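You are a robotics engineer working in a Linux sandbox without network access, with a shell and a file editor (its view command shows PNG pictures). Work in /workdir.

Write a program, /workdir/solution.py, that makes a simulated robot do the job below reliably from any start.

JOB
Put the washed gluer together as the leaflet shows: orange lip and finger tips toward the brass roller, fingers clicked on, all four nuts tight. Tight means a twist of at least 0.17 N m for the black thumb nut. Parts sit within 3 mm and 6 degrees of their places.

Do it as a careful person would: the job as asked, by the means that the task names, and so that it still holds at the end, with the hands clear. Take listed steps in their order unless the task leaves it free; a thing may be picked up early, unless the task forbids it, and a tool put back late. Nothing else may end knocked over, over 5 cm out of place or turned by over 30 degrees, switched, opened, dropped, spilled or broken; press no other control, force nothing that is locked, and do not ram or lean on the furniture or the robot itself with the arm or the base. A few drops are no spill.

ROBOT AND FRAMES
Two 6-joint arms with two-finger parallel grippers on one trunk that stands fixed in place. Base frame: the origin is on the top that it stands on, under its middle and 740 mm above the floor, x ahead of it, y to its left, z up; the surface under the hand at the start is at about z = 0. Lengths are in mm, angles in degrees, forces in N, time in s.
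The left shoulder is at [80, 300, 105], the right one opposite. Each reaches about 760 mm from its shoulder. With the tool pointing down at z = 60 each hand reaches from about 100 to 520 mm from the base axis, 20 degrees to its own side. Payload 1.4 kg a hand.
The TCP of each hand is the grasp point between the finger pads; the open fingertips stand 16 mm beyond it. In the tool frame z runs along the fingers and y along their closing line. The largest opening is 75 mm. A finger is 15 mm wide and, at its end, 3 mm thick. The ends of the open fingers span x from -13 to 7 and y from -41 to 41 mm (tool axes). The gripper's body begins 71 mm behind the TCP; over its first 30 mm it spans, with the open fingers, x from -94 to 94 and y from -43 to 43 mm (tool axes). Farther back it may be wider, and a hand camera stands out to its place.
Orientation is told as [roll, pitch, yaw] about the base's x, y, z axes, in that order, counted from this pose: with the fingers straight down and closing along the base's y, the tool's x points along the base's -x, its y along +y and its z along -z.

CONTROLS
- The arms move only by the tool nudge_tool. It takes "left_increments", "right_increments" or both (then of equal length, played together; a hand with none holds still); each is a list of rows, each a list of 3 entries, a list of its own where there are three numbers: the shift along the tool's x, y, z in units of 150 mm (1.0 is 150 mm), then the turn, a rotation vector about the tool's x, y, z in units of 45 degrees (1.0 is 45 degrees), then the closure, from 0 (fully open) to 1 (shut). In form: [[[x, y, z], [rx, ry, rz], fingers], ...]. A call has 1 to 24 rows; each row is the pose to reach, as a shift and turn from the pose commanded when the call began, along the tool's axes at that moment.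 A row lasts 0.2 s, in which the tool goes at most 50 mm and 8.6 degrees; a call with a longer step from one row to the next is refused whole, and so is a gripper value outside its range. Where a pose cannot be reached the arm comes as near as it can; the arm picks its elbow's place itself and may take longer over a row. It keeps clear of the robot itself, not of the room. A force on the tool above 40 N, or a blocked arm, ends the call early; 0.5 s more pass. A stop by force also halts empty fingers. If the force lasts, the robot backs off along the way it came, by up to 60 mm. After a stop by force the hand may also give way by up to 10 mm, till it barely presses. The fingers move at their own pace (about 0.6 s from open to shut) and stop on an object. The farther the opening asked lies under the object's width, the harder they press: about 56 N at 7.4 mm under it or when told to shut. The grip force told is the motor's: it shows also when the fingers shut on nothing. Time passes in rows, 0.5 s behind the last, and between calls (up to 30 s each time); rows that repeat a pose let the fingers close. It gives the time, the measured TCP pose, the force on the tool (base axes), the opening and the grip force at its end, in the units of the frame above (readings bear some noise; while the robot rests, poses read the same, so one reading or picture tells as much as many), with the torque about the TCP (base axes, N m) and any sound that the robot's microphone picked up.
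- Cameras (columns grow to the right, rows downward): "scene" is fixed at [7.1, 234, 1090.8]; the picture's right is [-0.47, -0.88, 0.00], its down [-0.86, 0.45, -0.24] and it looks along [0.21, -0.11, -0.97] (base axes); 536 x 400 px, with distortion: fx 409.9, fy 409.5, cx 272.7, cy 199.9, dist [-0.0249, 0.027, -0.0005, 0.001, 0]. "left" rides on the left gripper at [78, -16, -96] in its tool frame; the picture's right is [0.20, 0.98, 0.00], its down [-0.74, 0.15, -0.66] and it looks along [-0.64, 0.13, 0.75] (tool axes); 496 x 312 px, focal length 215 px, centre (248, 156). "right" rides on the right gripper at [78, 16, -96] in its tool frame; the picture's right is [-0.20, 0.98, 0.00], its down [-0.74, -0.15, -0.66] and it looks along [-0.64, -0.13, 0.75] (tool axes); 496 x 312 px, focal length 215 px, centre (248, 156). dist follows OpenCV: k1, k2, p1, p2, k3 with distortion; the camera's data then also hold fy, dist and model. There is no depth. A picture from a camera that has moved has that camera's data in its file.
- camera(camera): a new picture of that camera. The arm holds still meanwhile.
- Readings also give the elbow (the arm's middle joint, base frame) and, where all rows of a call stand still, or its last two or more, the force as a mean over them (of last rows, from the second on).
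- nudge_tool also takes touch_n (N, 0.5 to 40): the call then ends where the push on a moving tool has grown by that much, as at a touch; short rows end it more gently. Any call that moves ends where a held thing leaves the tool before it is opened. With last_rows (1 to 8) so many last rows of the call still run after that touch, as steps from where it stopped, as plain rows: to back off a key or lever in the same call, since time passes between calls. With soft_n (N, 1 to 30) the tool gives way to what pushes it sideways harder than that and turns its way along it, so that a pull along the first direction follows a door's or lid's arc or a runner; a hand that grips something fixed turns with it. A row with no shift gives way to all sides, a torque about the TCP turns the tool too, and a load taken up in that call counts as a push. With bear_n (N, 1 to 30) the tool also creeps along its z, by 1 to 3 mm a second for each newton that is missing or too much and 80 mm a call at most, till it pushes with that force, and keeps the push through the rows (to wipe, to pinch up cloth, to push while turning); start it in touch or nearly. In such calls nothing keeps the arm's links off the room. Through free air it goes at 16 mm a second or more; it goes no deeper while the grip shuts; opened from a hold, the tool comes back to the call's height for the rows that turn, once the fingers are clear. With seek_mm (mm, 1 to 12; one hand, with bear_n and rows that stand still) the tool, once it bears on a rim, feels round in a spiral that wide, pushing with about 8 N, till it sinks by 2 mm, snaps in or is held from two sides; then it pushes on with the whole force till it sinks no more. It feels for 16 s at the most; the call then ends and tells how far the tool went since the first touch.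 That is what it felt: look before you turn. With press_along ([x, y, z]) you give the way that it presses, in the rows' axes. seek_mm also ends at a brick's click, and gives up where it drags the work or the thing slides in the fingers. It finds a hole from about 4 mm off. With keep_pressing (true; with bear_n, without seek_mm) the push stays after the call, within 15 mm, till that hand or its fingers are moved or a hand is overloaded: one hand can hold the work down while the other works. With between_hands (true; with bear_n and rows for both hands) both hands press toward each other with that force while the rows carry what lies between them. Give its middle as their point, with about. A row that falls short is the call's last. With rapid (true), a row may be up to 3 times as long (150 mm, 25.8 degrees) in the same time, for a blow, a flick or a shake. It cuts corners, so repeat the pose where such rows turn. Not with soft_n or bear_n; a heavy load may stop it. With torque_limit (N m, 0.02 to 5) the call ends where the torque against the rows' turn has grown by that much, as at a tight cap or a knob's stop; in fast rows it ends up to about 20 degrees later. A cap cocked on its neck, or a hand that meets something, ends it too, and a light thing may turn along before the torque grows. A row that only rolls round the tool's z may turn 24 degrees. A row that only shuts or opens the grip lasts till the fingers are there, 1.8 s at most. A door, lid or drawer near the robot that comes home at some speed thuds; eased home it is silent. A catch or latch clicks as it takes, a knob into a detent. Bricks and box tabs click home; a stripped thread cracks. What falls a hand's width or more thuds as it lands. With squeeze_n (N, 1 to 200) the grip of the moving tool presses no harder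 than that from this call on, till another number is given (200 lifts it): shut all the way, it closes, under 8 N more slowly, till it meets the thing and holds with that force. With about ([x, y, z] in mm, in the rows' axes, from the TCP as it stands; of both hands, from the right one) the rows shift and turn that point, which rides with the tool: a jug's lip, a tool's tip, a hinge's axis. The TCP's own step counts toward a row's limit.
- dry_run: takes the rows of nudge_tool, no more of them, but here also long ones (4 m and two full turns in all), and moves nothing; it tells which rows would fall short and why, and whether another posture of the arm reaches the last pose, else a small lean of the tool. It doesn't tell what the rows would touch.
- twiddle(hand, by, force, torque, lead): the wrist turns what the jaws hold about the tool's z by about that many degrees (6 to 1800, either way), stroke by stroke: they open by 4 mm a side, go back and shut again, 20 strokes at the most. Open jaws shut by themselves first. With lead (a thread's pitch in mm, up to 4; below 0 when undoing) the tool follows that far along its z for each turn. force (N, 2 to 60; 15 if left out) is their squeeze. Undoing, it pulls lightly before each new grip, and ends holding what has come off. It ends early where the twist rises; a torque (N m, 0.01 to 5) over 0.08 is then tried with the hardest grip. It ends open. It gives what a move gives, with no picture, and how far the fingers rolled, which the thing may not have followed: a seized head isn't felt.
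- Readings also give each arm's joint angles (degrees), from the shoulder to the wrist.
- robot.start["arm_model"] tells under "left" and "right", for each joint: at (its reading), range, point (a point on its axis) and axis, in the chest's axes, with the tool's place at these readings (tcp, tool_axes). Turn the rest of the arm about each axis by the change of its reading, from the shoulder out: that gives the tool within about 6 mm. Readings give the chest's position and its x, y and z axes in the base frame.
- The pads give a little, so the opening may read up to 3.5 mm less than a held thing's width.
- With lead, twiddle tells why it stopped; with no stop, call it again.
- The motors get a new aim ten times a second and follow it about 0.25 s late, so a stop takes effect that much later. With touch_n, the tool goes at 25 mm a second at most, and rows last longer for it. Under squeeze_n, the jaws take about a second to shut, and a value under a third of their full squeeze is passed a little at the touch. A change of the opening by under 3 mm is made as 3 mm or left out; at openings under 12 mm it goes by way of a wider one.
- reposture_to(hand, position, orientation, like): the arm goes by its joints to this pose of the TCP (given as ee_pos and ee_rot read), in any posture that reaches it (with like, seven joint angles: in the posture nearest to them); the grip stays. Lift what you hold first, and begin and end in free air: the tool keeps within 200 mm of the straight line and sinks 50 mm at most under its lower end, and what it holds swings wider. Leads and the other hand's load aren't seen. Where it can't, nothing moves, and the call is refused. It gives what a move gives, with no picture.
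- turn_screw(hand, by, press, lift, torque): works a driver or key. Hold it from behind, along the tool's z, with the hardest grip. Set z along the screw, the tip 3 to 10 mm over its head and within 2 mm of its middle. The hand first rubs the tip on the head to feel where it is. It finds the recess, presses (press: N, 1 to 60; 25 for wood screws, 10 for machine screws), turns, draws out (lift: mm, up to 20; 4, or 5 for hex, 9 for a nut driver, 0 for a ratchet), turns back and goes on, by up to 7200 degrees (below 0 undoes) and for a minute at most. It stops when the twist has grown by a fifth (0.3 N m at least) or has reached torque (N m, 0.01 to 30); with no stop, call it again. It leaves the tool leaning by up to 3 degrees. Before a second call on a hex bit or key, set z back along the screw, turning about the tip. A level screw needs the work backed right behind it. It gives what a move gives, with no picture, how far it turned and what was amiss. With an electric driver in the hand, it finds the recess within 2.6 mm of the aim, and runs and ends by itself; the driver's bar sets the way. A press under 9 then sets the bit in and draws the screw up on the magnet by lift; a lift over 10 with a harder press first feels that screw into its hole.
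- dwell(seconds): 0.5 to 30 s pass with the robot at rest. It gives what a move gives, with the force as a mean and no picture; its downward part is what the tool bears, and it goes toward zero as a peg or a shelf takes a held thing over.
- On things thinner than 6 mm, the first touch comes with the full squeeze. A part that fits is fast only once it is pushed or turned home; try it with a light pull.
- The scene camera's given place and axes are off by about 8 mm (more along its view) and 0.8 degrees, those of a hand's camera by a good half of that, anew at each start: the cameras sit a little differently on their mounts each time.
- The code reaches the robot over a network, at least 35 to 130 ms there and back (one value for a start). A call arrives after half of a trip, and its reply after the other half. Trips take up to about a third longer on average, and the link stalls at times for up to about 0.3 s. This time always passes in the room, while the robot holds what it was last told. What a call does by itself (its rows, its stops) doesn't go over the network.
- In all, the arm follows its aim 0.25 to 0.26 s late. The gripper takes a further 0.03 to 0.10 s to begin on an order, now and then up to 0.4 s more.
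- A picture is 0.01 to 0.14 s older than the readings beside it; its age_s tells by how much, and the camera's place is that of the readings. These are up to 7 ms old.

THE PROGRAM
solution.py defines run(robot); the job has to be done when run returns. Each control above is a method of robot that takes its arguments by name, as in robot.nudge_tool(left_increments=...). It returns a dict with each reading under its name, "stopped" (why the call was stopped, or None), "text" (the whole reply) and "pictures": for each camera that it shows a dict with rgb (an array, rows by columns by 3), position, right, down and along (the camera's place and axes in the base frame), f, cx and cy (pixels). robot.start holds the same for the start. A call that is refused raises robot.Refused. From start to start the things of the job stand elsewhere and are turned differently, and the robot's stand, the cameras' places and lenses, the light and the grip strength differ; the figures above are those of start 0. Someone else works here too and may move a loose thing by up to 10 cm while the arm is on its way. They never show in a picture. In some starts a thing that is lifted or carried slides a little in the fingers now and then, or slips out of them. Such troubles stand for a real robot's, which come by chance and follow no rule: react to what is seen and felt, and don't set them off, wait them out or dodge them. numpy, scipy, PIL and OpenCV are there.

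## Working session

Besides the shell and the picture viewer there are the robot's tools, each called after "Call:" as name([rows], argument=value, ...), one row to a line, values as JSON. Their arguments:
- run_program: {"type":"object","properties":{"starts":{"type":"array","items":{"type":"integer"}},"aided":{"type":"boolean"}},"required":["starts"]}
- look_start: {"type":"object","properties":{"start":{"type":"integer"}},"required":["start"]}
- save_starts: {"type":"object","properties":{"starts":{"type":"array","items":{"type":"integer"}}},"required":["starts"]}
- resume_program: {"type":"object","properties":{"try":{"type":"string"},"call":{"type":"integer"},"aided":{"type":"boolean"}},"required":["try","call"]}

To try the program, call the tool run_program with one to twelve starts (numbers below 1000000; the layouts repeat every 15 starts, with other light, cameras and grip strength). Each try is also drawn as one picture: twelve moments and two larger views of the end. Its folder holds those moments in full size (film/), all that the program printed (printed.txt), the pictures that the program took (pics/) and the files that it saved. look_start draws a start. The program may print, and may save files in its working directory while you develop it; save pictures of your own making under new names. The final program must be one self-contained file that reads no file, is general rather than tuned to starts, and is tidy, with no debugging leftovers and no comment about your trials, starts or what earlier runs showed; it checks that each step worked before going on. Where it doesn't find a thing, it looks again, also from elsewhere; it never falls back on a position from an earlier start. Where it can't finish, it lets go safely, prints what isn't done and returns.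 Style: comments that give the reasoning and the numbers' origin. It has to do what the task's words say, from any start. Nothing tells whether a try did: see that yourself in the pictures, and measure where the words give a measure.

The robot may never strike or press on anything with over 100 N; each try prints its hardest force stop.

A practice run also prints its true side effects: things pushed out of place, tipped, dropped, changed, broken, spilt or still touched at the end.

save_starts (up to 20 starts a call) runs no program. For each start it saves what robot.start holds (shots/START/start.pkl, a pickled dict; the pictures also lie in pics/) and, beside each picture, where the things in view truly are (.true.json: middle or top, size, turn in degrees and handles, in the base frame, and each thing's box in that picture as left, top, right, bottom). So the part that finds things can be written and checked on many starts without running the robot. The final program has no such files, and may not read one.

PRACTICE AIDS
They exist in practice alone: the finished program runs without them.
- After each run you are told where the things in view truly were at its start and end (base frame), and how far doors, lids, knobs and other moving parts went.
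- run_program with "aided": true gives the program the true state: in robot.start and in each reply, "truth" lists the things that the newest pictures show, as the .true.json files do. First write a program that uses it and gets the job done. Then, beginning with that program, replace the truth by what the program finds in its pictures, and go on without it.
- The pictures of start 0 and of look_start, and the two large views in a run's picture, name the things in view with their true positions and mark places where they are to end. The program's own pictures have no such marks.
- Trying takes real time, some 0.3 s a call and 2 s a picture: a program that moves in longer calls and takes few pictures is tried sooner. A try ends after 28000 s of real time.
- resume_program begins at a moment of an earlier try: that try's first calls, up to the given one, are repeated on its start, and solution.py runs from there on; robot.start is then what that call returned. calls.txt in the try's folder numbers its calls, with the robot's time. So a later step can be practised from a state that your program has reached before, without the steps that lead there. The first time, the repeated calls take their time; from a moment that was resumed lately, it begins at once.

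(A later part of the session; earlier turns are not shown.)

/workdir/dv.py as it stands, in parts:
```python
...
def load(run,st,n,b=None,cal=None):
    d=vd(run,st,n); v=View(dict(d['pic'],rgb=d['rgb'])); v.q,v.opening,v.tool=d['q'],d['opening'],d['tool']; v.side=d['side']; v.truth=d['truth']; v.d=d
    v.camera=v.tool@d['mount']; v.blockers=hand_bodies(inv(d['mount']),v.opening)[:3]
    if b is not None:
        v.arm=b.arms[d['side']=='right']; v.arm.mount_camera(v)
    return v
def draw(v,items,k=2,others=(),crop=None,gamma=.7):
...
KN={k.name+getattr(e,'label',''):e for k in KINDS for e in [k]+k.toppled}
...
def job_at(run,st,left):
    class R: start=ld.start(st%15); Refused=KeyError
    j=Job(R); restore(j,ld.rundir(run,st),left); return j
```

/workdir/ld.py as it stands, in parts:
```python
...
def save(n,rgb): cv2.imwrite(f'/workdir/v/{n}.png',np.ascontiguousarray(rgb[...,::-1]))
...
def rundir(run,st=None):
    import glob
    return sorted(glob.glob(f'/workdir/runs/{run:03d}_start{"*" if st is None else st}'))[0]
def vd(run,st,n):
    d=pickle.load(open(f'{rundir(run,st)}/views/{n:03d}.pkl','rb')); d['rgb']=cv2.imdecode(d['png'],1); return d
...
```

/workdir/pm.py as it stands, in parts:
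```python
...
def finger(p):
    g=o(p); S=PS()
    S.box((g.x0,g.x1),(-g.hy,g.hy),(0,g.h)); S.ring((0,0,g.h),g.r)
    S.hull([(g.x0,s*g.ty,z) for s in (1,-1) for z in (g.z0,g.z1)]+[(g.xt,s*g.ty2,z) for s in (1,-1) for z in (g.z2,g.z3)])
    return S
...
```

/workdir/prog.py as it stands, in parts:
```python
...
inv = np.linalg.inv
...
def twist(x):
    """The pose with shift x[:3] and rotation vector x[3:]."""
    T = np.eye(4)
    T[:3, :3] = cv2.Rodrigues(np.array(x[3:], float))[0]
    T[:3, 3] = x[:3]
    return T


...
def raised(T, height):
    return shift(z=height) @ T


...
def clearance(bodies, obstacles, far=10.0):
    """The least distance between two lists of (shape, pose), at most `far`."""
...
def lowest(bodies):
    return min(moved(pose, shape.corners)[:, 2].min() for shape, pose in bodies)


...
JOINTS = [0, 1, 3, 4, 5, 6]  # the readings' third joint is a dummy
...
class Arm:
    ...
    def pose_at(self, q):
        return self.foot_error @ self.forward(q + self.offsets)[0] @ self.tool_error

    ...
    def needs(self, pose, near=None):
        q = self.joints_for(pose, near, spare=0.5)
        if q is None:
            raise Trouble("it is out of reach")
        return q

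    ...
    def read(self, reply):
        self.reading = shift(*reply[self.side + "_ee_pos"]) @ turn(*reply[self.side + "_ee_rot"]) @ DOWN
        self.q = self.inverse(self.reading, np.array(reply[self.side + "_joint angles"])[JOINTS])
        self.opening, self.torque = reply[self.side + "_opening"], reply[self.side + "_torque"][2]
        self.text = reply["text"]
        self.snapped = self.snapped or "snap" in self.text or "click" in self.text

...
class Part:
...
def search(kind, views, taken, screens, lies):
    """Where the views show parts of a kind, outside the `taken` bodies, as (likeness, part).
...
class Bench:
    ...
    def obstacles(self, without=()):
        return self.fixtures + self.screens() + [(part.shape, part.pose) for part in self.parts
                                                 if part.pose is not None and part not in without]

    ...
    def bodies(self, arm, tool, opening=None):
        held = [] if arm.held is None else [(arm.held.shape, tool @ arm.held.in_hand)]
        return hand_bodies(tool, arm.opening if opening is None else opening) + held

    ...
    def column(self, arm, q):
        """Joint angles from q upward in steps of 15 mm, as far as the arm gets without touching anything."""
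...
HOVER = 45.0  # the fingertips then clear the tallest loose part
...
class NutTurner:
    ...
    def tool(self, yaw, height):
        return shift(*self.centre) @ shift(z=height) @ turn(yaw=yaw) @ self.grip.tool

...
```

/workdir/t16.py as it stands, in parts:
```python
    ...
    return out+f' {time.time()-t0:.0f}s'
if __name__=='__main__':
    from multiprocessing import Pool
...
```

```bash
cd /workdir; for s in 43 36; do echo "--- $s"; grep -v "^\[[0-9]* p[0-9]*\]    go\|frame\|mount" runs/025_start$s/notes.txt | sed -n '/step 19/,$p' | cut -c1-190 | head -48; done
```

```text
--- 43
[106 p33] step 19 clock 115.90
[109 p34]   lying 0.97 0.97 147 [-1.45 -0.12 -0.43 -0.04  0.08  0.25]
[109 p34] == feed plate ('right', (0, 0, -1), 0, 0) False rest  [ 217.04 -178.12    9.15   -0.07    0.06   -1.22]
[113 p35]   lying 0.95 0.95 350 [-0.71  1.78 -1.55  0.04 -0.08 -0.14]
[115 p36]   lying 0.95 0.95 353 [ 0.04 -0.06  0.15 -0.04  0.02  0.02]
[116 p36]   at grasp [0.1  0.34 3.06]
[117 p36]   closed 55.40 [-0.42 -0.23  3.01] 59.60
[118 p36]   lifted 1.78 55.40
[119 p37]   held  95/95 [-0.14  0.14 -0.02  0.27  0.    0.25]
[122 p38]   held  97/96 [-0.1  -0.09  0.08  0.12 -0.18  0.36]
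[124 p38]   down [-0.22  0.09  2.03]
[126 p38]   released [-0.29  0.19 -0.  ]
[127 p38] == feed plate ('right', (0, 0, -7), 0, 7) True seat  [284.67  55.38  62.9    0.     0.    -1.35]
[131 p39]   lying 0.98 0.98 315 [-0.27  0.   -1.12 -0.09 -0.06  0.17]
[133 p40]   lying 0.99 0.99 329 [-0.13  0.04  0.17 -0.1   0.   -0.08]
[134 p40]   at grasp [-0.17  0.46  0.12]
[135 p40]   closed 55.80 [-0.55  0.32  0.02] 60.00
[136 p40] STOP right stopped in row 6 (right hand): the held thing left the tool; the commanded pose is now the measured one []
[136 p40] TROUBLE stopped in row 6 (right hand): the held thing left the tool; the commanded pose is now the measured one
[151 p44] stock feed plate
[151 p44] stock feed plate 0.42@191,-176,27,-2/13
[198 p58] stock feed plate
[198 p58] stock feed plate
[198 p58] TROUBLE there is no way to take it there
[213 p63] stock feed plate 0.49@190,-179,10,-1/0
[213 p63] stock feed plate 0.49@190,-179,10,-1/0
[260 p77] stock feed plate
[260 p77] stock feed plate
[260 p77] TROUBLE there is no way to take it there
[273 p81] stock feed plate 0.47@190,-179,10,-1/0
[273 p81] stock feed plate 0.53@190,-176,28,-2/24
[320 p95] stock feed plate
[320 p95] stock feed plate
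[320 p95] TROUBLE there is no way to take it there
[335 p100] stock feed plate 0.47@190,-179,10,-1/0
[335 p100] stock feed plate 0.48@191,-176,27,-2/18
[382 p114] stock feed plate
[382 p114] stock feed plate
[382 p114] TROUBLE there is no way to take it there
[395 p118] stock feed plate
[395 p118] stock feed plate 0.44@190,-176,29,-1/18
[442 p132] stock feed plate
[442 p132] stock feed plate
[442 p132] TROUBLE there is no way to take it there
[457 p137] stock feed plate
[457 p137] stock feed plate 0.43@187,-180,25,4/14
[504 p151] stock feed plate
[504 p151] stock feed plate
--- 36
[106 p33] step 19 clock 114.10
[109 p34]   lying 0.99 0.99 147 [-1.44  0.08 -0.31 -0.03 -0.09  0.11]
[109 p34] == feed plate ('left', (0, 0, -1), 180, 7) True seat  [270.65  64.39  62.9    0.     0.     1.53]
[117 p35]   lying 0.09 0.08 323 [-2.67 -5.56  2.22 -0.01 -0.11  2.78]
[117 p35] TROUBLE it is not where it was
[132 p39] stock feed plate 0.91@69,-73,-1,175/0
[132 p39] stock feed plate 0.91@69,-73,-1,175/0
[135 p40]   lying 0.97 0.97 147 [ 0.62 -1.55 -0.06 -0.    0.02 -0.32]
[135 p40] == feed plate ('right', (0, 0, -1), 180, 42) True seat  [ 270.65   64.39   62.9     0.      0.   -178.47]
[140 p41]   lying 0.95 0.95 239 [-0.9  -2.42 -1.21 -0.34 -0.12 -0.15]
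[141 p41] STOP right None ["right hand out of reach, approached as far as the arm can: row 3 (row 3: the arm would meet the robot's body; short by 10.0 mm and 0.0 degrees)"]
[141 p41] TROUBLE the pose is out of reach
[147 p42]   lying 0.99 0.99 147 [ 0.25  0.65 -0.08 -0.02 -0.01  0.05]
[147 p42] TROUBLE there is no way to take it there
[159 p46] stock feed plate 0.90@70,-73,-0,176/0
[159 p46] stock feed plate 0.90@70,-73,-0,176/0
[162 p47]   lying 0.97 0.97 147 [-0.76 -0.74 -0.03  0.01  0.01 -0.  ]
[162 p47] == feed plate ('right', (0, 0, -1), 180, 42) True seat  [ 270.65   64.39   62.9     0.      0.   -178.47]
[167 p48]   lying 0.97 0.97 239 [ 0.17 -1.65 -1.74 -0.42  0.01 -0.22]
[168 p48] STOP right None ["right hand out of reach, approached as far as the arm can: row 3 (row 3: the arm would meet the robot's body; short by 10.0 mm and 0.0 degrees)"]
[168 p48] TROUBLE the pose is out of reach
[174 p49]   lying 0.99 0.99 147 [ 0.22  1.59  0.15 -0.   -0.02  0.1 ]
[174 p49] TROUBLE there is no way to take it there
[186 p53] stock feed plate 0.88@69,-72,-0,176/0
[186 p53] stock feed plate 0.88@69,-72,-0,176/0
[189 p54]   lying 1.00 1.00 147 [ 0.16 -1.44 -0.05  0.01 -0.   -0.13]
[189 p54] == feed plate ('right', (0, 0, -1), 180, 42) True seat  [ 270.65   64.39   62.9     0.      0.   -178.47]
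[194 p55]   lying 0.95 0.95 235 [-0.46 -1.59 -1.82 -0.45 -0.01 -0.42]
[195 p55] STOP right None ["right hand out of reach, approached as far as the arm can: row 3 (row 3: the arm would meet the robot's body; short by 10.0 mm and 0.0 degrees)"]
[195 p55] TROUBLE the pose is out of reach
[201 p56]   lying 0.97 0.97 147 [ 0.29  1.03 -0.04 -0.01  0.02  0.  ]
[201 p56] TROUBLE there is no way to take it there
[213 p60] stock feed plate 0.89@69,-72,-0,176/0
[213 p60] stock feed plate 0.89@69,-72,-0,176/0
[216 p61]   lying 0.98 0.98 147 [-0.33 -0.98  0.07 -0.   -0.   -0.06]
[216 p61] == feed plate ('right', (0, 0, -1), 180, 42) True seat  [ 270.65   64.39   62.9     0.      0.   -178.47]
[221 p62]   lying 0.96 0.96 243 [-0.32 -1.82 -1.85 -0.47 -0.01 -0.38]
[222 p62] STOP right None ["right hand out of reach, approached as far as the arm can: row 3 (row 3: the arm would meet the robot's body; short by 10.0 mm and 0.0 degrees)"]
[222 p62] TROUBLE the pose is out of reach
[228 p63]   lying 0.99 0.99 147 [-0.21  1.46 -0.08 -0.01 -0.01  0.21]
[228 p63] TROUBLE there is no way to take it there
[240 p67] stock feed plate 0.91@69,-73,-0,175/0
[240 p67] stock feed plate 0.91@69,-73,-0,175/0
[243 p68]   lying 0.97 0.97 147 [ 0.14 -1.53  0.01  0.01  0.01 -0.22]
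[243 p68] == feed plate ('right', (0, 0, -1), 180, 42) True seat  [ 270.65   64.39   62.9     0.      0.   -178.47]
[248 p69]   lying 0.91 0.91 246 [-0.76 -2.13 -1.98 -0.32  0.08 -0.07]
[249 p69] STOP right None ["right hand out of reach, approached as far as the arm can: row 3 (row 3: the arm would meet the robot's body; short by 9.0 mm and 0.0 degrees)"]
[249 p69] TROUBLE the pose is out of reach
```

```bash
cd /workdir && for s in 42 45 47 49; do echo "--- $s"; sed -n '/step 19/,$p' runs/025_start$s/notes.txt | grep "##\|==\|TROUBLE\|stock\|CRASH\|Error\|side\|STOP\|SOUND" | cut -c1-170 | head -50; done
```

```text
--- 42
[109 p34] == feed plate ('right', (0, 0, -1), 0, 0) False rest  [ 231.37 -172.59    9.66   -0.04   -0.02    1.53]
[127 p38] == feed plate ('right', (0, 0, -7), 0, 7) True seat  [287.25  63.36  62.9    0.     0.     1.35]
[155 p45] ## DROP peg bar ('right', (0, 0, 3), 180, 0)
[166 p48] ## tilt 108 [ 0.   50.56  0.  ] [ 180.   -440.     53.95]
[180 p51] stock peg bar 0.93@188,-432,1,40/0
[180 p51] stock peg bar 0.93@188,-432,1,40/0
[180 p51] ## UPRIGHT 0
[180 p51] ## DROP red cap ('left', (0, 0, 1.5), 0, 0)
[193 p54] ## tilt 1263 [47.53  0.    0.  ] [220.   420.    54.57]
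[210 p58] stock red cap 0.93@243,377,0,157/0
[210 p58] stock red cap 0.93@243,377,0,157/0
[210 p58] ## UPRIGHT 0
[210 p58] ## DROP bronze bearing ('left', (0, 0, 12), 0, 0)
[220 p61] ## tilt 265 [ 50.94 -32.18  15.9 ] [200.   440.    65.02]
[237 p65] stock bronze bearing 0.93@213,446,-0,76/0 0.52(90, 0)@366,556,-0,-91/0
[237 p65] ## UPRIGHT 0
[237 p65] ## DROP wiper bar ('right', (0, 0, 9), 0, 0)
[249 p68] ## tilt 72 [  0.   -56.33   0.  ] [ 280.   -240.     54.41]
[267 p72] stock wiper bar 0.97@273,-230,1,-64/0
[267 p72] stock wiper bar 0.97@273,-230,1,-64/0
[267 p72] ## UPRIGHT 0
[267 p72] ## DROP nylon bearing ('right', (0, 0, 12), 0, 0)
[277 p75] ## tilt 1317 [  4.64 -54.37   2.39] [ 240.   -380.     63.93]
[295 p79] stock nylon bearing 0.89@247,-362,-0,102/0 0.55(90, 0)@582,-242,0,2/0
[295 p79] ## UPRIGHT 0
--- 45
[106 p33] == feed plate ('right', (0, 0, -7), 180, 7) True seat  [289.52  48.65  62.9    0.     0.   177.29]
[137 p41] ## DROP brass finger ('right', (0, 0, 3), 0, 0)
[148 p44] ## tilt 419 [-15.65 -57.31  -8.63] [ 200.   -180.     76.46]
[164 p47] stock brass finger 0.71(-90, 0)@259,-208,0,172/0 0.38(0, 90)@307,235,0,77/0
[164 p47] == brass finger ('right', (0, 0, 3.5), 180, 7) False rest (-90, 0) [ 240. -280.    0.    0.    0.  100.]
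[168 p48]   side (90, 0) 0.82
[168 p48]   side (180, 0) 0.77
[168 p48]   side (0, 90) 0.50
[168 p48]   side up 0.77
[168 p48] TROUBLE it lies on another side
[168 p48] == brass finger ('right', (0, 0, 3.5), 180, 21) False rest (90, 0) [ 200. -180.    0.    0.    0.  140.]
[172 p49]   side (-90, 0) 0.69
[172 p49]   side (180, 0) 0.62
[172 p49]   side (0, 90) 0.49
[172 p49]   side up 0.58
[174 p50]   side (-90, 0) 0.74
[174 p50]   side (180, 0) 0.52
[174 p50]   side (0, 90) 0.54
[174 p50]   side up 0.66
[178 p51] TROUBLE it is out of reach
[191 p52] == brass finger ('right', (0, 0, 3.5), 180, 14) False rest (90, 0) [ 200. -180.    0.    0.    0.  120.]
[195 p53]   side (-90, 0) 0.76
[195 p53]   side (180, 0) 0.65
[195 p53]   side (0, 90) 0.44
[195 p53]   side up 0.69
[201 p54]   side (-90, 0) 0.57
[201 p54]   side (180, 0) 0.45
[201 p54]   side (0, 90) 0.59
[201 p54]   side up 0.49
[208 p56] TROUBLE the way is out of reach
[212 p57] TROUBLE in recovery the way is out of reach
[226 p58] == brass finger ('right', (0, 0, 3.5), 180, -28) False tumble (90, 0) [ 200.   -160.      8.46   49.78   59.33  -68.52]
[230 p59]   side (-90, 0) 0.60
[230 p59]   side (180, 0) 0.46
[230 p59]   side (0, 90) 0.88
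[230 p59]   side up 0.51
[230 p59] TROUBLE it lies on another side
[230 p59] == brass finger ('right', (0, 0, 5.5), 0, -28) False tumble (0, 90) [ 240.   -220.      6.51   49.78  -59.33   68.52]
[234 p60]   side (90, 0) 0.56
[234 p60]   side (-90, 0) 0.53
[234 p60]   side (180, 0) 0.48
[234 p60]   side up 0.54
[236 p61]   side (90, 0) 0.59
[236 p61]   side (-90, 0) 0.57
[236 p61]   side (180, 0) 0.46
[236 p61]   side up 0.50
[240 p62] TROUBLE there is no free way
[249 p63] == brass finger ('right', (0, 0, 5.5), 180, 35) False tumble (0, 90) [ 140.   -120.      6.51    0.    -72.      0.  ]
[249 p63] TROUBLE there is no free way
[249 p63] == brass finger ('right', (0, 0, 5.5), 0, -35) False tumble (0, 90) [ 240.   -220.      6.51   49.78  -59.33   68.52]
--- 47
[103 p32] == feed plate ('right', (0, 0, -7), 180, 7) True seat  [287.5   57.69  62.9    0.     0.   178.99]
[134 p39] ## DROP nylon bearing ('right', (0, 0, 12), 0, 0)
[144 p42] ## tilt 903 [60.42 -8.81  5.15] [ 180.   -160.     59.37]
[149 p42] TROUBLE there is no free way
[149 p42] TROUBLE there is no free way
[149 p42] TROUBLE there is no free way
[149 p42] TROUBLE there is no free way
[149 p42] TROUBLE there is no free way
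[149 p42] TROUBLE there is no free way
[149 p42] TROUBLE there is no free way
[149 p42] TROUBLE there is no free way
[149 p42] TROUBLE there is no free way
[149 p42] ## GAVE UP
[149 p42] ## DROP red cap ('right', (0, 0, 1.5), 0, 0)
[149 p42] TROUBLE in drop there is no free way
[149 p42] ## UPRIGHT 0
[149 p42] ## DROP thumb nut ('right', (0, 0, 2), 135, 0)
[149 p42] TROUBLE in drop there is no free way
[149 p42] ## UPRIGHT 0
[149 p42] ## DROP brass finger ('right', (0, 0, 3), 180, 0)
[149 p42] TROUBLE in drop there is no free way
[149 p42] ## UPRIGHT 0
[149 p42] ## DROP wiper bar ('right', (0, 0, 9), 0, 0)
[149 p42] TROUBLE in drop there is no free way
[149 p42] ## UPRIGHT 0
--- 49
[109 p34] == feed plate ('right', (0, 0, -1), 0, 14) False rest  [ 225.66 -174.1     9.13   -0.08    0.05    0.71]
[123 p37] SOUND heard: thud
[123 p37] STOP right stopped in row 19 (right hand): the held thing left the tool; the commanded pose is now the measured one []
[123 p37] TROUBLE stopped in row 19 (right hand): the held thing left the tool; the commanded pose is now the measured one
[141 p42] stock feed plate 0.65@190,-115,10,5/0
[141 p42] stock feed plate 0.88@191,-113,5,4/14
[141 p42] TROUBLE there is no way to take it there
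[159 p48] stock feed plate 0.60@188,-115,10,4/0
[159 p48] stock feed plate 0.89@190,-115,7,4/13
[159 p48] == feed plate ('right', (0, 0, -1), 0, 0) False rest  [ 225.66 -174.1     9.13   -0.08    0.05    0.71]
[182 p52] == feed plate ('right', (0, 0, -7), 0, 7) True seat  [284.98  61.39  62.9    0.     0.     0.54]
[211 p59] ## DROP wiper bar ('right', (0, 0, 9), 0, 0)
[221 p62] ## tilt 117 [ 0.   50.05  0.  ] [ 240.   -320.     67.84]
[240 p66] stock wiper bar 1.00@235,-336,-0,-100/0
[240 p66] stock wiper bar 1.00@235,-336,-0,-100/0
[240 p66] ## UPRIGHT 0
[240 p66] ## DROP peg bar ('right', (0, 0, 3), 180, 0)
[250 p69] ## tilt 11 [ 0.   52.14  0.  ] [ 220.   -440.     54.08]
[271 p74] stock peg bar 0.88(0, 90)@222,-415,-0,82/0
[271 p74] stock peg bar 0.88(0, 90)@222,-415,-0,82/0
[271 p74] == peg bar ('right', (0, -20, 8), 180, 0) False tumble (0, 90) [ 380.   -400.      6.55    9.6   -54.42   18.43]
[277 p76]   side up 0.66
[284 p77] STOP right stopped in row 4 (right hand): the held thing left the tool; the commanded pose is now the measured one []
[284 p77] TROUBLE stopped in row 4 (right hand): the held thing left the tool; the commanded pose is now the measured one
[299 p81] stock peg bar 0.90(0, 90)@229,-417,-0,81/0 0.59@517,-119,-0,5/0
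[299 p81] stock peg bar 0.90(0, 90)@229,-417,-0,81/0 0.59@517,-119,-0,5/0
[299 p81] == peg bar ('right', (0, -20, 8), 180, 0) False tumble (0, 90) [ 380.   -400.      6.55    9.6   -54.42   18.43]
[312 p83] STOP right stopped in row 5 (right hand): the held thing left the tool; the commanded pose is now the measured one []
[312 p83] TROUBLE stopped in row 5 (right hand): the held thing left the tool; the commanded pose is now the measured one
[327 p87] stock peg bar 0.87(0, 90)@230,-424,-0,83/0 0.58(0, 90)@519,-103,0,-169/0
[327 p87] stock peg bar 0.87(0, 90)@230,-424,-0,83/0 0.58(0, 90)@519,-103,0,-169/0
[327 p87] == peg bar ('right', (0, -20, 8), 180, 0) False tumble (0, 90) [ 380.   -400.      6.55    9.6   -54.42   18.43]
[350 p91] TROUBLE the hand is held up
[361 p92] == peg bar ('right', (0, 20, 8), 180, 0) False tumble (0, 90) [ 380.   -360.      6.55   19.17  -52.68   36.83]
[396 p101] stock peg bar 0.91(0, 90)@378,-355,0,42/0
[396 p101] stock peg bar 0.91(0, 90)@378,-355,0,42/0
[396 p101] == peg bar ('right', (0, 20, 8), 180, 0) False tumble (0, 90) [ 380.   -360.      6.55   19.17  -52.68   36.83]
[432 p110] stock peg bar 0.94@367,-366,0,40/0
[432 p110] stock peg bar 0.94@367,-366,0,40/0
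[432 p110] ## UPRIGHT 5
[432 p110] ## DROP red cap ('left', (0, 0, 1.5), 0, 0)
[446 p113] ## tilt 40 [-59.14   0.     0.  ] [180.   440.    55.64]
[460 p116] stock red cap 0.83(90, 0)@166,445,0,64/0
[460 p116] stock red cap 0.83(90, 0)@166,445,0,64/0
[460 p116] == red cap ('left', (0, 0, 8), 0, 0) False tumble (90, 0) [160.   480.     3.64 -41.41 -34.75  74.52]
[464 p117]   side up 0.57
[470 p118]   side up 0.43
[500 p124] stock red cap 0.91@149,483,0,81/0
[500 p124] stock red cap 0.91@149,483,0,81/0
[500 p124] ## UPRIGHT 1
```

```bash
cd /workdir && export OMP_NUM_THREADS=1 OPENBLAS_NUM_THREADS=1 && python3 - <<'EOF'
from dv import *
ims=[]
for st,ns in ((43,(40,41,42,43)),(49,(38,39))):
  for n in ns:
    v=load(25,st,n); ims.append(draw(v,[],k=1))
    print(st,n,[(t['name'],t['centre'],t['size']) for t in v.truth if 'plate' in t['name']])
save('a',tiles(ims,3))
EOF
grep -A14 "^#13[56] " runs/025_start43/replies.txt | cut -c1-200 | grep -v "left_\|joint\|elbow\|chest"
```

```text
43 40 [('steel feed plate', [225.0, -176.0, 17.0], [164.0, 56.0, 14.0])]
43 41 [('steel feed plate', [208.0, -175.0, 15.0], [164.0, 56.0, 14.0])]
43 42 [('steel feed plate', [208.0, -175.0, 15.0], [164.0, 56.0, 14.0])]
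43 43 [('steel feed plate', [208.0, -175.0, 15.0], [164.0, 56.0, 14.0])]
49 38 [('steel feed plate', [193.0, -114.0, 16.0], [164.0, 56.0, 14.0])]
49 39 [('steel feed plate', [193.0, -114.0, 16.0], [164.0, 56.0, 14.0])]
#135 nudge_tool clock: 176.6
right_ee_pos: [222.7, -169.2, 21.7]
right_ee_rot: [-2.7, -8.0, 88.2]
right_wrist_force: [0.3, -0.8, 2.0]
right_mean force: [0.56, 0.01, 1.17]
right_torque: [0.1, 0.05, -0.01]
--
#136 nudge_tool clock: 178.9
right_ee_pos: [224.3, -170.0, 68.0]
right_ee_rot: [-2.8, -7.5, 88.0]
right_wrist_force: [-0.4, -0.3, 0.5]
right_torque: [0.04, 0.03, 0.0]
right_opening: 0.0
right_finger_force: 45.6
```

View /workdir/v/a.png

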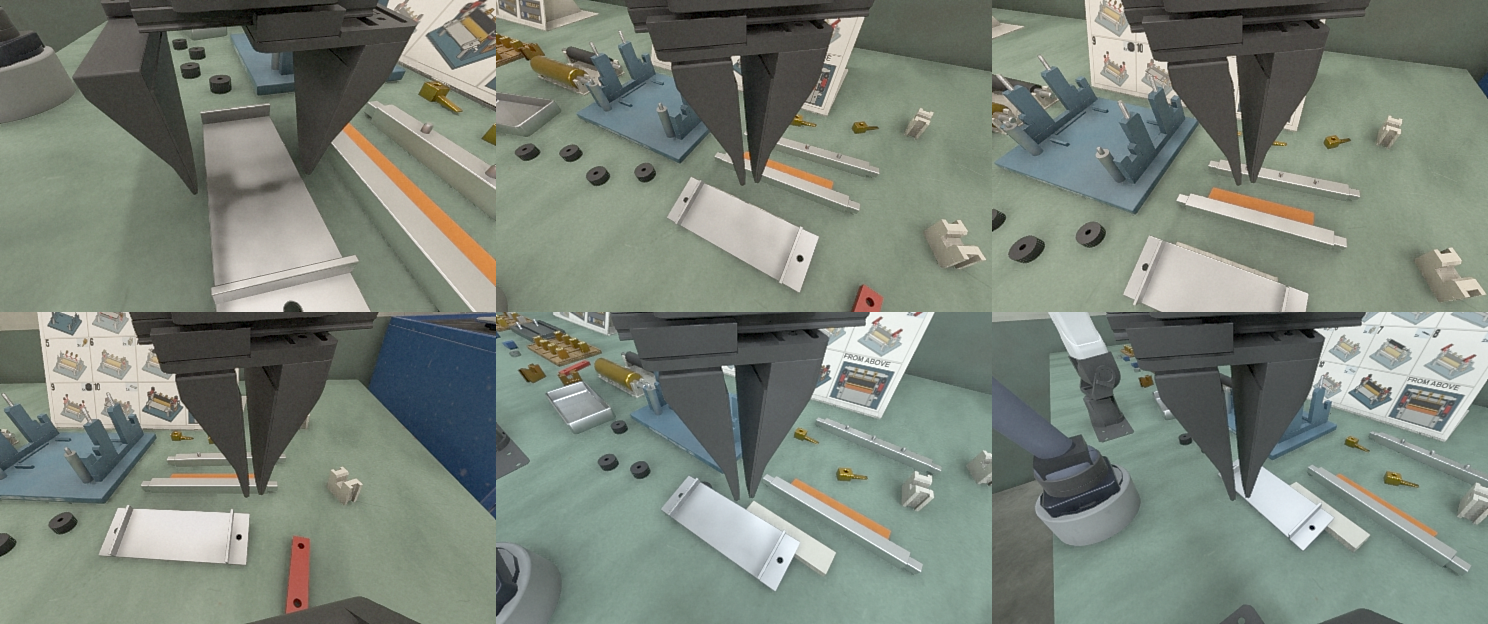

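```bash
cd /workdir && export OMP_NUM_THREADS=1 OPENBLAS_NUM_THREADS=1 && sed -n '/DROP brass finger/,$p' runs/025_start45/notes.txt | grep -v "side " | cut -c1-150 | sed -n 9,75p;  python3 - <<'EOF'
from dv import *
ims=[]
for n in (45,48,49,50,51,53,54,55,57,59,60,61):
    v=load(25,45,n); w=v.d['world']
    T=[t for t in v.truth if 'finger' in t['name'] and t['centre'][0]<330]
    it=[(KN[nm].shape,p if p is not None else v.tool@ih) for nm,p,ih,f in w['parts'] if 'finger' in nm and (p is None or p[0,3]<330)]
    print(n,[(t['centre'],t.get('turn', t.get('yaw'))) for t in T],[nm for nm,p,ih,f in w['parts'] if 'finger(' in nm])
    c=T[0]['centre'] if T else it[0][1][:3,3]
    ims.append(draw(v,it if n in(51,55) else [],k=3,crop=(c,110,90)))
save('a',tiles(ims,4))
EOF
```

```text
[148 p44]   held  92/93 [-0.14 -0.05  0.02  0.04 -0.36  0.09]
[148 p44] ## tilt 419 [-15.65 -57.31  -8.63] [ 200.   -180.     76.46]
[164 p47] stock brass finger 0.71(-90, 0)@259,-208,0,172/0 0.38(0, 90)@307,235,0,77/0
[164 p47] == brass finger ('right', (0, 0, 3.5), 180, 7) False rest (-90, 0) [ 240. -280.    0.    0.    0.  100.]
[168 p48]   lying 0.72 0.72 137 [-6.22  0.09 -0.09  0.13 -0.   -2.25]
[168 p48] TROUBLE it lies on another side
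[168 p48] == brass finger ('right', (0, 0, 3.5), 180, 21) False rest (90, 0) [ 200. -180.    0.    0.    0.  140.]
[172 p49]   lying 0.66 0.66 136 [ 1.92 -1.06  0.08 -0.06 -0.01  0.21]
[173 p49]    go 0 [ 0.04  0.1  -0.3 ] 0.07 [ 0.01 -0.02  0.02 -0.    0.01  0.02]
[174 p50]   lying 0.73 0.73 132 [-0.62 -0.06  0.15  0.01  0.01 -0.37]
[175 p50]   at grasp [-1.26 -0.64 -0.11]
[176 p50]   closed 13.40 [-1.31 -0.23 -0.83] 56.00
[177 p50]    go 0 [-0.76 -0.1  -1.13] 0.10 [ 0.01 -0.03  0.03  0.    0.02 -0.01]
[177 p50]   lifted 0.10 13.40
[178 p51]   held  56/61 [ 0.27  0.05 -0.   -0.21  0.12 -0.18]
[178 p51]   held SLID 56/72 [ 6.35 -0.1  -2.35  0.01 39.61 -0.32]
[178 p51] TROUBLE it is out of reach
[182 p52]   held SLID 23/71 [-6.19 -0.05  0.31  0.26 -7.09  0.05]
[187 p52]    go 4 [-0.24 -0.32 -1.25] 0.14 [ 0.    0.02 -0.07  0.05  0.02  0.03]
[188 p52]   down [0.48 0.45 2.83]
[190 p52]   released [ 0.38 -0.09  0.19]
[191 p52] == brass finger ('right', (0, 0, 3.5), 180, 14) False rest (90, 0) [ 200. -180.    0.    0.    0.  120.]
[195 p53]   lying 0.70 0.70 113 [-7.74  2.35 -0.08  0.05  0.    1.56]
[200 p53]    go 4 [-0.62 -0.67  0.25] 0.34 [-0.02  0.04  0.02 -0.11  0.03  0.02]
[201 p54]   lying 0.61 0.61 104 [-3.61 -0.24  0.06 -0.01  0.    0.62]
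[202 p54]   at grasp [-4.   -0.67  5.15]
[203 p54]   closed 13.00 [-3.89 -0.59  4.48] 55.30
[204 p54]    go 0 [ 0.6  -0.6  -0.98] 0.04 [ 0.    0.02  0.02 -0.09  0.04  0.04]
[204 p54]   lifted 0.04 13.00
[205 p55]   held SLID 49/69 [ 3.16 -0.04  1.45 -0.23  0.81 -0.42]
[208 p56]   held  53/52 [-0.15  0.    0.01  0.08  0.08  0.03]
[208 p56]   held SLID 53/65 [-3.39  0.08 -1.31 -0.69 32.33 -0.  ]
[208 p56] TROUBLE the way is out of reach
[212 p57]   held  57/59 [-0.21  0.09  0.    0.17 -0.25  0.06]
[212 p57]   held SLID 57/78 [-0.89  0.15  0.19  0.6  21.02  0.01]
[212 p57] TROUBLE in recovery the way is out of reach
[217 p58]   held SLID 78/90 [-1.29 -0.04 -0.29  0.2  -8.13  0.41]
[222 p58]    go 4 [-0.9   1.36  2.35] 1.25 [ 0.1   0.72  1.5  -1.5   0.24  1.5 ]
[223 p58]   down [-0.61  4.5  12.42]
[225 p58]   released [-0.6   0.59  1.39]
[226 p58] == brass finger ('right', (0, 0, 3.5), 180, -28) False tumble (90, 0) [ 200.   -160.      8.46   49.78   59.33  -68.52]
[230 p59]   lying 0.31 0.20 200 [ 4.57 -3.07 -0.03  0.02 -0.    1.61]
[230 p59] TROUBLE it lies on another side
[230 p59] == brass finger ('right', (0, 0, 5.5), 0, -28) False tumble (0, 90) [ 240.   -220.      6.51   49.78  -59.33   68.52]
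[234 p60]   lying 0.65 0.65 242 [-1.23  0.2   0.19  0.18 -0.07 -2.79]
[235 p60]    go 0 [ 0.34 -0.29 -0.52] 0.03 [ 0.01 -0.01  0.    0.    0.   -0.  ]
[236 p61]   lying 0.69 0.69 235 [ 0.63  1.32  0.02 -0.13  0.19  0.31]
[237 p61]   at grasp [-0.99 -0.51  3.29]
[238 p61]   closed 12.60 [-0.63 -0.54  2.84] 56.40
[239 p61]    go 0 [ 0.31 -0.73 -0.78] 0.07 [ 0.01 -0.02  0.01 -0.   -0.   -0.  ]
[239 p61]   lifted 0.07 12.60
[240 p62]   held  82/77 [0.11 0.16 0.03 0.26 0.47 0.11]
[240 p62] TROUBLE there is no free way
[244 p63]   held  79/77 [0.15 0.19 0.02 0.15 0.63 0.06]
[245 p63]    go 0 [ 0.44 -0.63 -0.93] 0.07 [ 0.01  0.   -0.01  0.01  0.01 -0.01]
[246 p63]   down [ 0.66 -0.3   3.2 ]
[248 p63]   released [-1.58 -0.32  0.61]
[249 p63] == brass finger ('right', (0, 0, 5.5), 180, 35) False tumble (0, 90) [ 140.   -120.      6.51    0.    -72.      0.  ]
[249 p63] TROUBLE there is no free way
[249 p63] == brass finger ('right', (0, 0, 5.5), 0, -35) False tumble (0, 90) [ 240.   -220.      6.51   49.78  -59.33   68.52]
[253 p64]   lying 0.80 0.80 202 [-0.86 -0.93  0.12 -0.08 -0.09  0.57]
[254 p64]    go 0 [ 0.05  0.59 -0.18] -0.00 [-0.01 -0.   -0.01  0.02  0.02 -0.01]
[255 p65]   lying 0.77 0.77 200 [ 0.81  1.2  -0.35  0.06  0.23  1.54]
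[256 p65]   at grasp [-2.82  0.04  4.72]
[257 p65]   closed 12.80 [-3.08  0.16  4.32] 55.90
[258 p65]    go 0 [ 0.59 -0.82 -0.69] 0.05 [ 0.01 -0.01 -0.    0.01  0.01 -0.01]
[258 p65]   lifted 0.05 12.80
45 [] []Traceback (most recent call last):
  File "<stdin>", line 8, in <module>
IndexError: list index out of range
```

View /workdir/v/a.png

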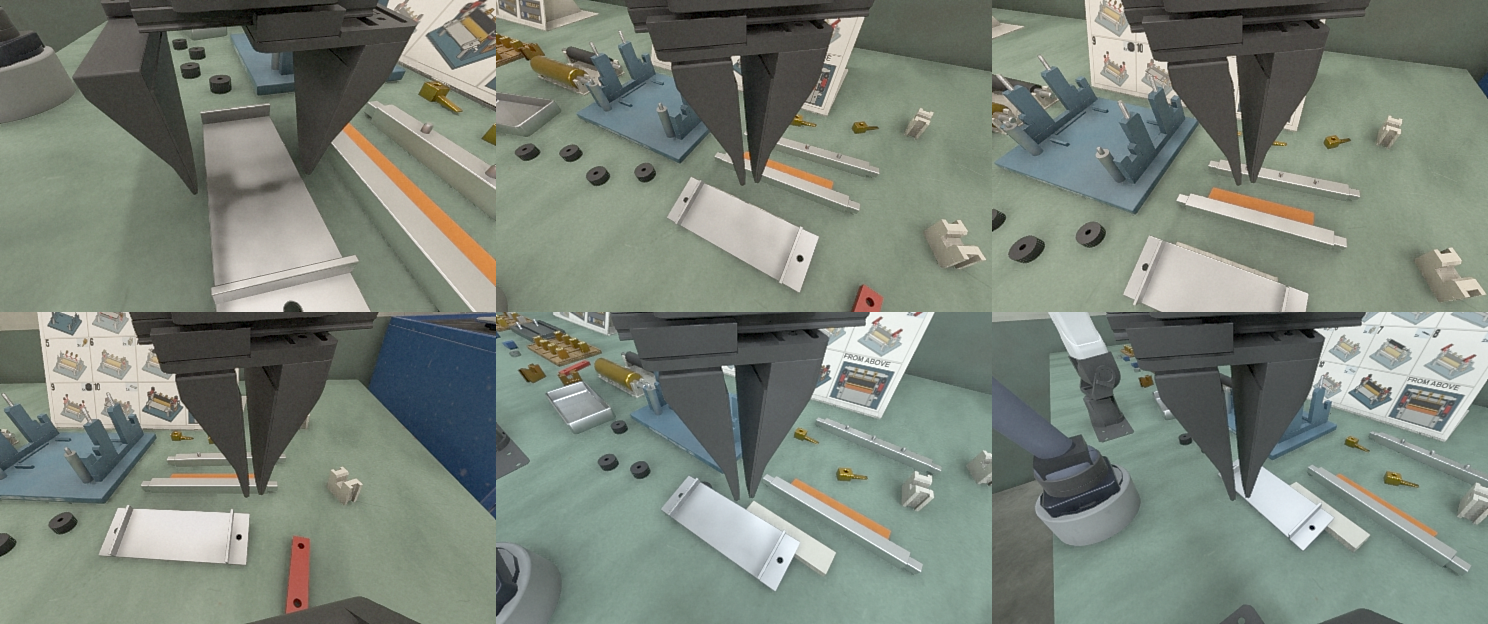

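```bash
cd /workdir && export OMP_NUM_THREADS=1 OPENBLAS_NUM_THREADS=1 && python3 - <<'EOF'
from dv import *
ims=[]
for n in (45,46,48,49,50,51,53,54,55,59,60,61):
    v=load(25,45,n); w=v.d['world']
    it=[(KN[nm].shape,p if p is not None else v.tool@ih) for nm,p,ih,f in w['parts'] if 'finger' in nm and (p is None or p[0,3]<330)]
    c=it[0][1][:3,3] if it else (259,-208,5)
    ims.append(draw(v,[],k=3,crop=(c,110,90)))
save('a',tiles(ims,4))
EOF
```

```text
(no output)
```

View /workdir/v/a.png

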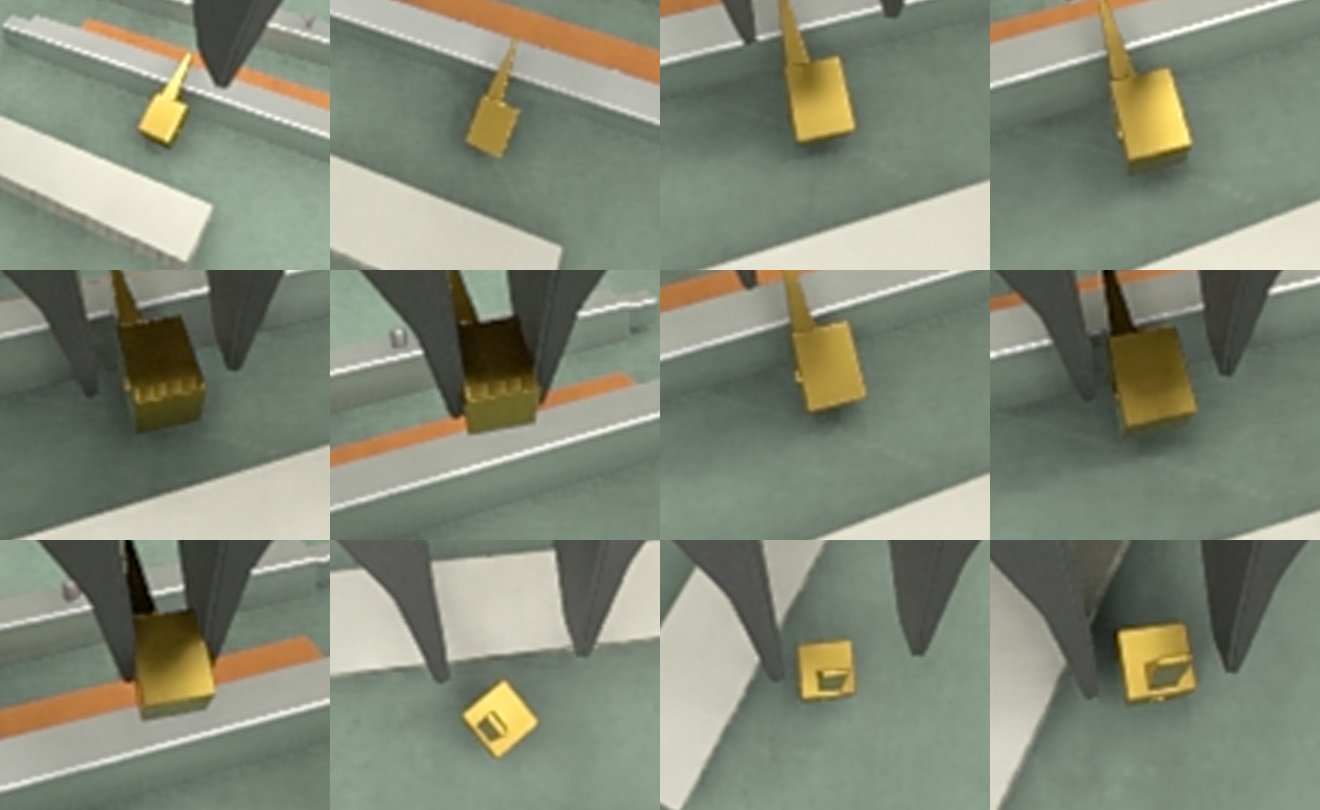

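```bash
cd /workdir && export OMP_NUM_THREADS=1 OPENBLAS_NUM_THREADS=1 && sed -n '/DROP brass finger/,$p' runs/025_start45/notes.txt | grep "##\|==\|TROUBLE\|stock\|down" | cut -c1-150 | sed -n 22,70p; cat > t53.py <<'EOF'
from dv import *
import re
def q_at(run,st,call,side):
    t=open(ld.rundir(run,st)+'/replies.txt').read(); t=t[t.index(f'#{call} '):]
    return np.array(eval(re.search(side+r'_joint angles: (\[.*?\])',t)[1]))[JOINTS]
def world(run,st,n,left=19):
    j=job_at(run,st,left); b=j.bench; w=vd(run,st,n)['world']; b.frame=w['frame']; b.parts=[]; held=None
    for nm,p,ih,f in w['parts']:
        e=Part(KN[nm],p); e.in_hand=ih; b.parts.append(e)
        if p is None: held=e
    b.robot_allows=lambda *a:True
    return j,b,held
if __name__=='__main__':
    j,b,held=world(25,47,42); a=b.arms[1]; b.parts.remove(held); a.opening=75
    q=q_at(25,47,149,'right'); print(q,a.limits.T); print(a.pose_at(q)); print([ (round(lowest(b.bodies(a,a.pose_at(e)))),round(clearance(b.bodies(a,a.pose_at(e)),b.obstacles()),1)) for e in b.column(a,q)])
    j,b,held=world(25,45,62); a=b.arms[1]; a.held=held; a.opening=13
    q=vd(25,45,62)['q']; print(q,a.limits.T); 
    t=twist(np.array([240,-220,6.51,49.78,-59.33,68.52])/U); q2=a.needs(raised(t,HOVER)@inv(held.in_hand)); print(q2)
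    for q in (q,q2): print([ (round(lowest(b.bodies(a,a.pose_at(e)))),round(clearance(b.bodies(a,a.pose_at(e)),b.obstacles()),1)) for e in b.column(a,q)])
EOF
python3 t53.py; grep -c "dry" runs/025_start4[57]/notes.txt; grep "dry" runs/025_start4[57]/notes.txt | head -5 | cut -c1-250
```

```text
[283 p71] stock brass finger 0.92@239,-231,-0,80/0 0.36@365,300,-0,158/0
[283 p71] ## UPRIGHT 7
[283 p71] ## DROP wiper bar ('right', (0, 0, 9), 0, 0)
[293 p74] ## tilt 173 [ 0.   53.68  0.  ] [ 180.  -160.    69.2]
[307 p77] stock wiper bar
[307 p77] stock wiper bar
[354 p91] stock wiper bar 0.59(0, -90)@183,-169,-0,-86/0
[354 p91] stock wiper bar 0.59(0, -90)@183,-169,-0,-86/0
[354 p91] == wiper bar ('right', (0, 0, 8), 0, 0) False tumble (0, -90) [ 180.   -100.      6.55   38.19   45.51  -73.35]
[370 p95]   down [0.85 0.61 3.85]
[390 p100] stock wiper bar 0.93@181,-110,-0,-79/0
[390 p100] stock wiper bar 0.93@181,-110,-0,-79/0
[390 p100] ## UPRIGHT 1
[390 p100] ## DROP bronze bearing ('left', (0, 0, 12), 0, 0)
[402 p103] ## tilt 1610 [-55.9   -0.82  -0.43] [160.   460.    56.16]
[404 p103] TROUBLE in drop the pose is out of reach
[412 p104]   down [ 0.4  -0.24  3.43]
[415 p104] ## UPRIGHT 0
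[415 p104] ## DROP thumb nut ('right', (0, 0, 2), 135, 0)
[428 p107] ## tilt 568 [-20.96  54.98  11.08] [ 240.   -340.     58.33]
[428 p107] TROUBLE in drop there is no free way
[434 p108]   down [-0.02  0.31  2.55]
[437 p108] ## UPRIGHT 0
[437 p108] ## DROP nylon bearing ('right', (0, 0, 12), 180, 0)
[449 p111] ## tilt 119 [-59.23   8.99   5.12] [ 180.   -440.     59.32]
[463 p114] stock nylon bearing 0.80(90, 0)@172,-436,0,-103/0 0.48(90, 0)@536,-316,-0,-86/0
[463 p114] == nylon bearing ('right', (0, 0, 3), 0, 35) False tumble (90, 0) [ 200.   -480.      9.23  -51.9   -61.85   85.13]
[468 p115] TROUBLE the pose is out of reach
[468 p115] == nylon bearing ('right', (0, 0, 3), 0, 42) False tumble (90, 0) [ 200.   -480.      9.23  -51.9   -61.85   85.13]
[475 p116] TROUBLE the pose is out of reach
[475 p116] == nylon bearing ('right', (0, 0, 3), 0, 0) False rest (90, 0) [ 180. -440.    0.    0.    0.  -60.]
[492 p120]   down [ 0.13 -0.15  3.14]
[495 p120] == nylon bearing ('right', (0, 0, 3), 180, -28) False tumble (90, 0) [ 200.   -480.      9.23  -71.23   12.56  -17.29]
[511 p124]   down [-0.52 -0.01  3.92]
[531 p129] stock nylon bearing 0.90@205,-462,0,161/0 0.52(90, 0)@542,-317,-0,-7/0
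[531 p129] ## UPRIGHT 4
[  6.8  15.4 121.   83.3  38.8 -64.1] [[-146.87  -88.     39.    -88.      2.67 -118.  ]
 [ 173.    117.37  174.35   87.39  178.    116.  ]]
[[  -0.75   -0.46   -0.48  197.71]
 [  -0.63    0.25    0.74 -181.37]
 [  -0.22    0.85   -0.48   77.94]
 [   0.      0.      0.      1.  ]]
[(35, 10.0)]
[  9.32  -8.86 135.81  62.21  66.14  62.14] [[-145.24  -87.95   39.39  -88.      3.66 -117.86]
 [ 173.    118.    175.     83.64  178.    118.  ]]
[ -4.29 -23.36 139.53  57.86  47.23 -86.13]
[(41, 10.0), (56, 10.0), (71, 10.0), (86, 10.0), (101, 10.0), (116, 10.0), (131, 10.0), (146, 10.0), (159, 10.0), (159, 10.0)]
[(45, 10.0), (60, 10.0), (75, 10.0), (90, 10.0), (105, 10.0), (120, 10.0), (135, 10.0), (149, 10.0), (151, 10.0)]
runs/025_start45/notes.txt:0
runs/025_start47/notes.txt:0
```

```bash
cd /workdir && export OMP_NUM_THREADS=1 OPENBLAS_NUM_THREADS=1 && python3 - <<'EOF'
from dv import *
ims=[]
for n in (75,76,77,92,93,94):
    v=load(25,45,n); w=v.d['world']
    it=[(KN[nm].shape,p if p is not None else v.tool@ih) for nm,p,ih,f in w['parts'] if 'wiper' in nm]
    print([(t['centre'],t['size']) for t in v.truth if 'wiper' in t['name']])
    ims.append(draw(v,it,k=2,crop=((183,-169,5),240,200)))
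save('a',tiles(ims,3))
EOF
```

```text
[([195.0, -165.0, 27.0], [196.0, 37.0, 16.0])]
[([195.0, -165.0, 27.0], [196.0, 37.0, 16.0])]
[([195.0, -165.0, 27.0], [196.0, 37.0, 16.0])]
[([195.0, -165.0, 27.0], [196.0, 37.0, 16.0])]
[([195.0, -165.0, 27.0], [196.0, 37.0, 16.0])]
[([196.0, -166.0, 72.0], [196.0, 37.0, 16.0])]
```

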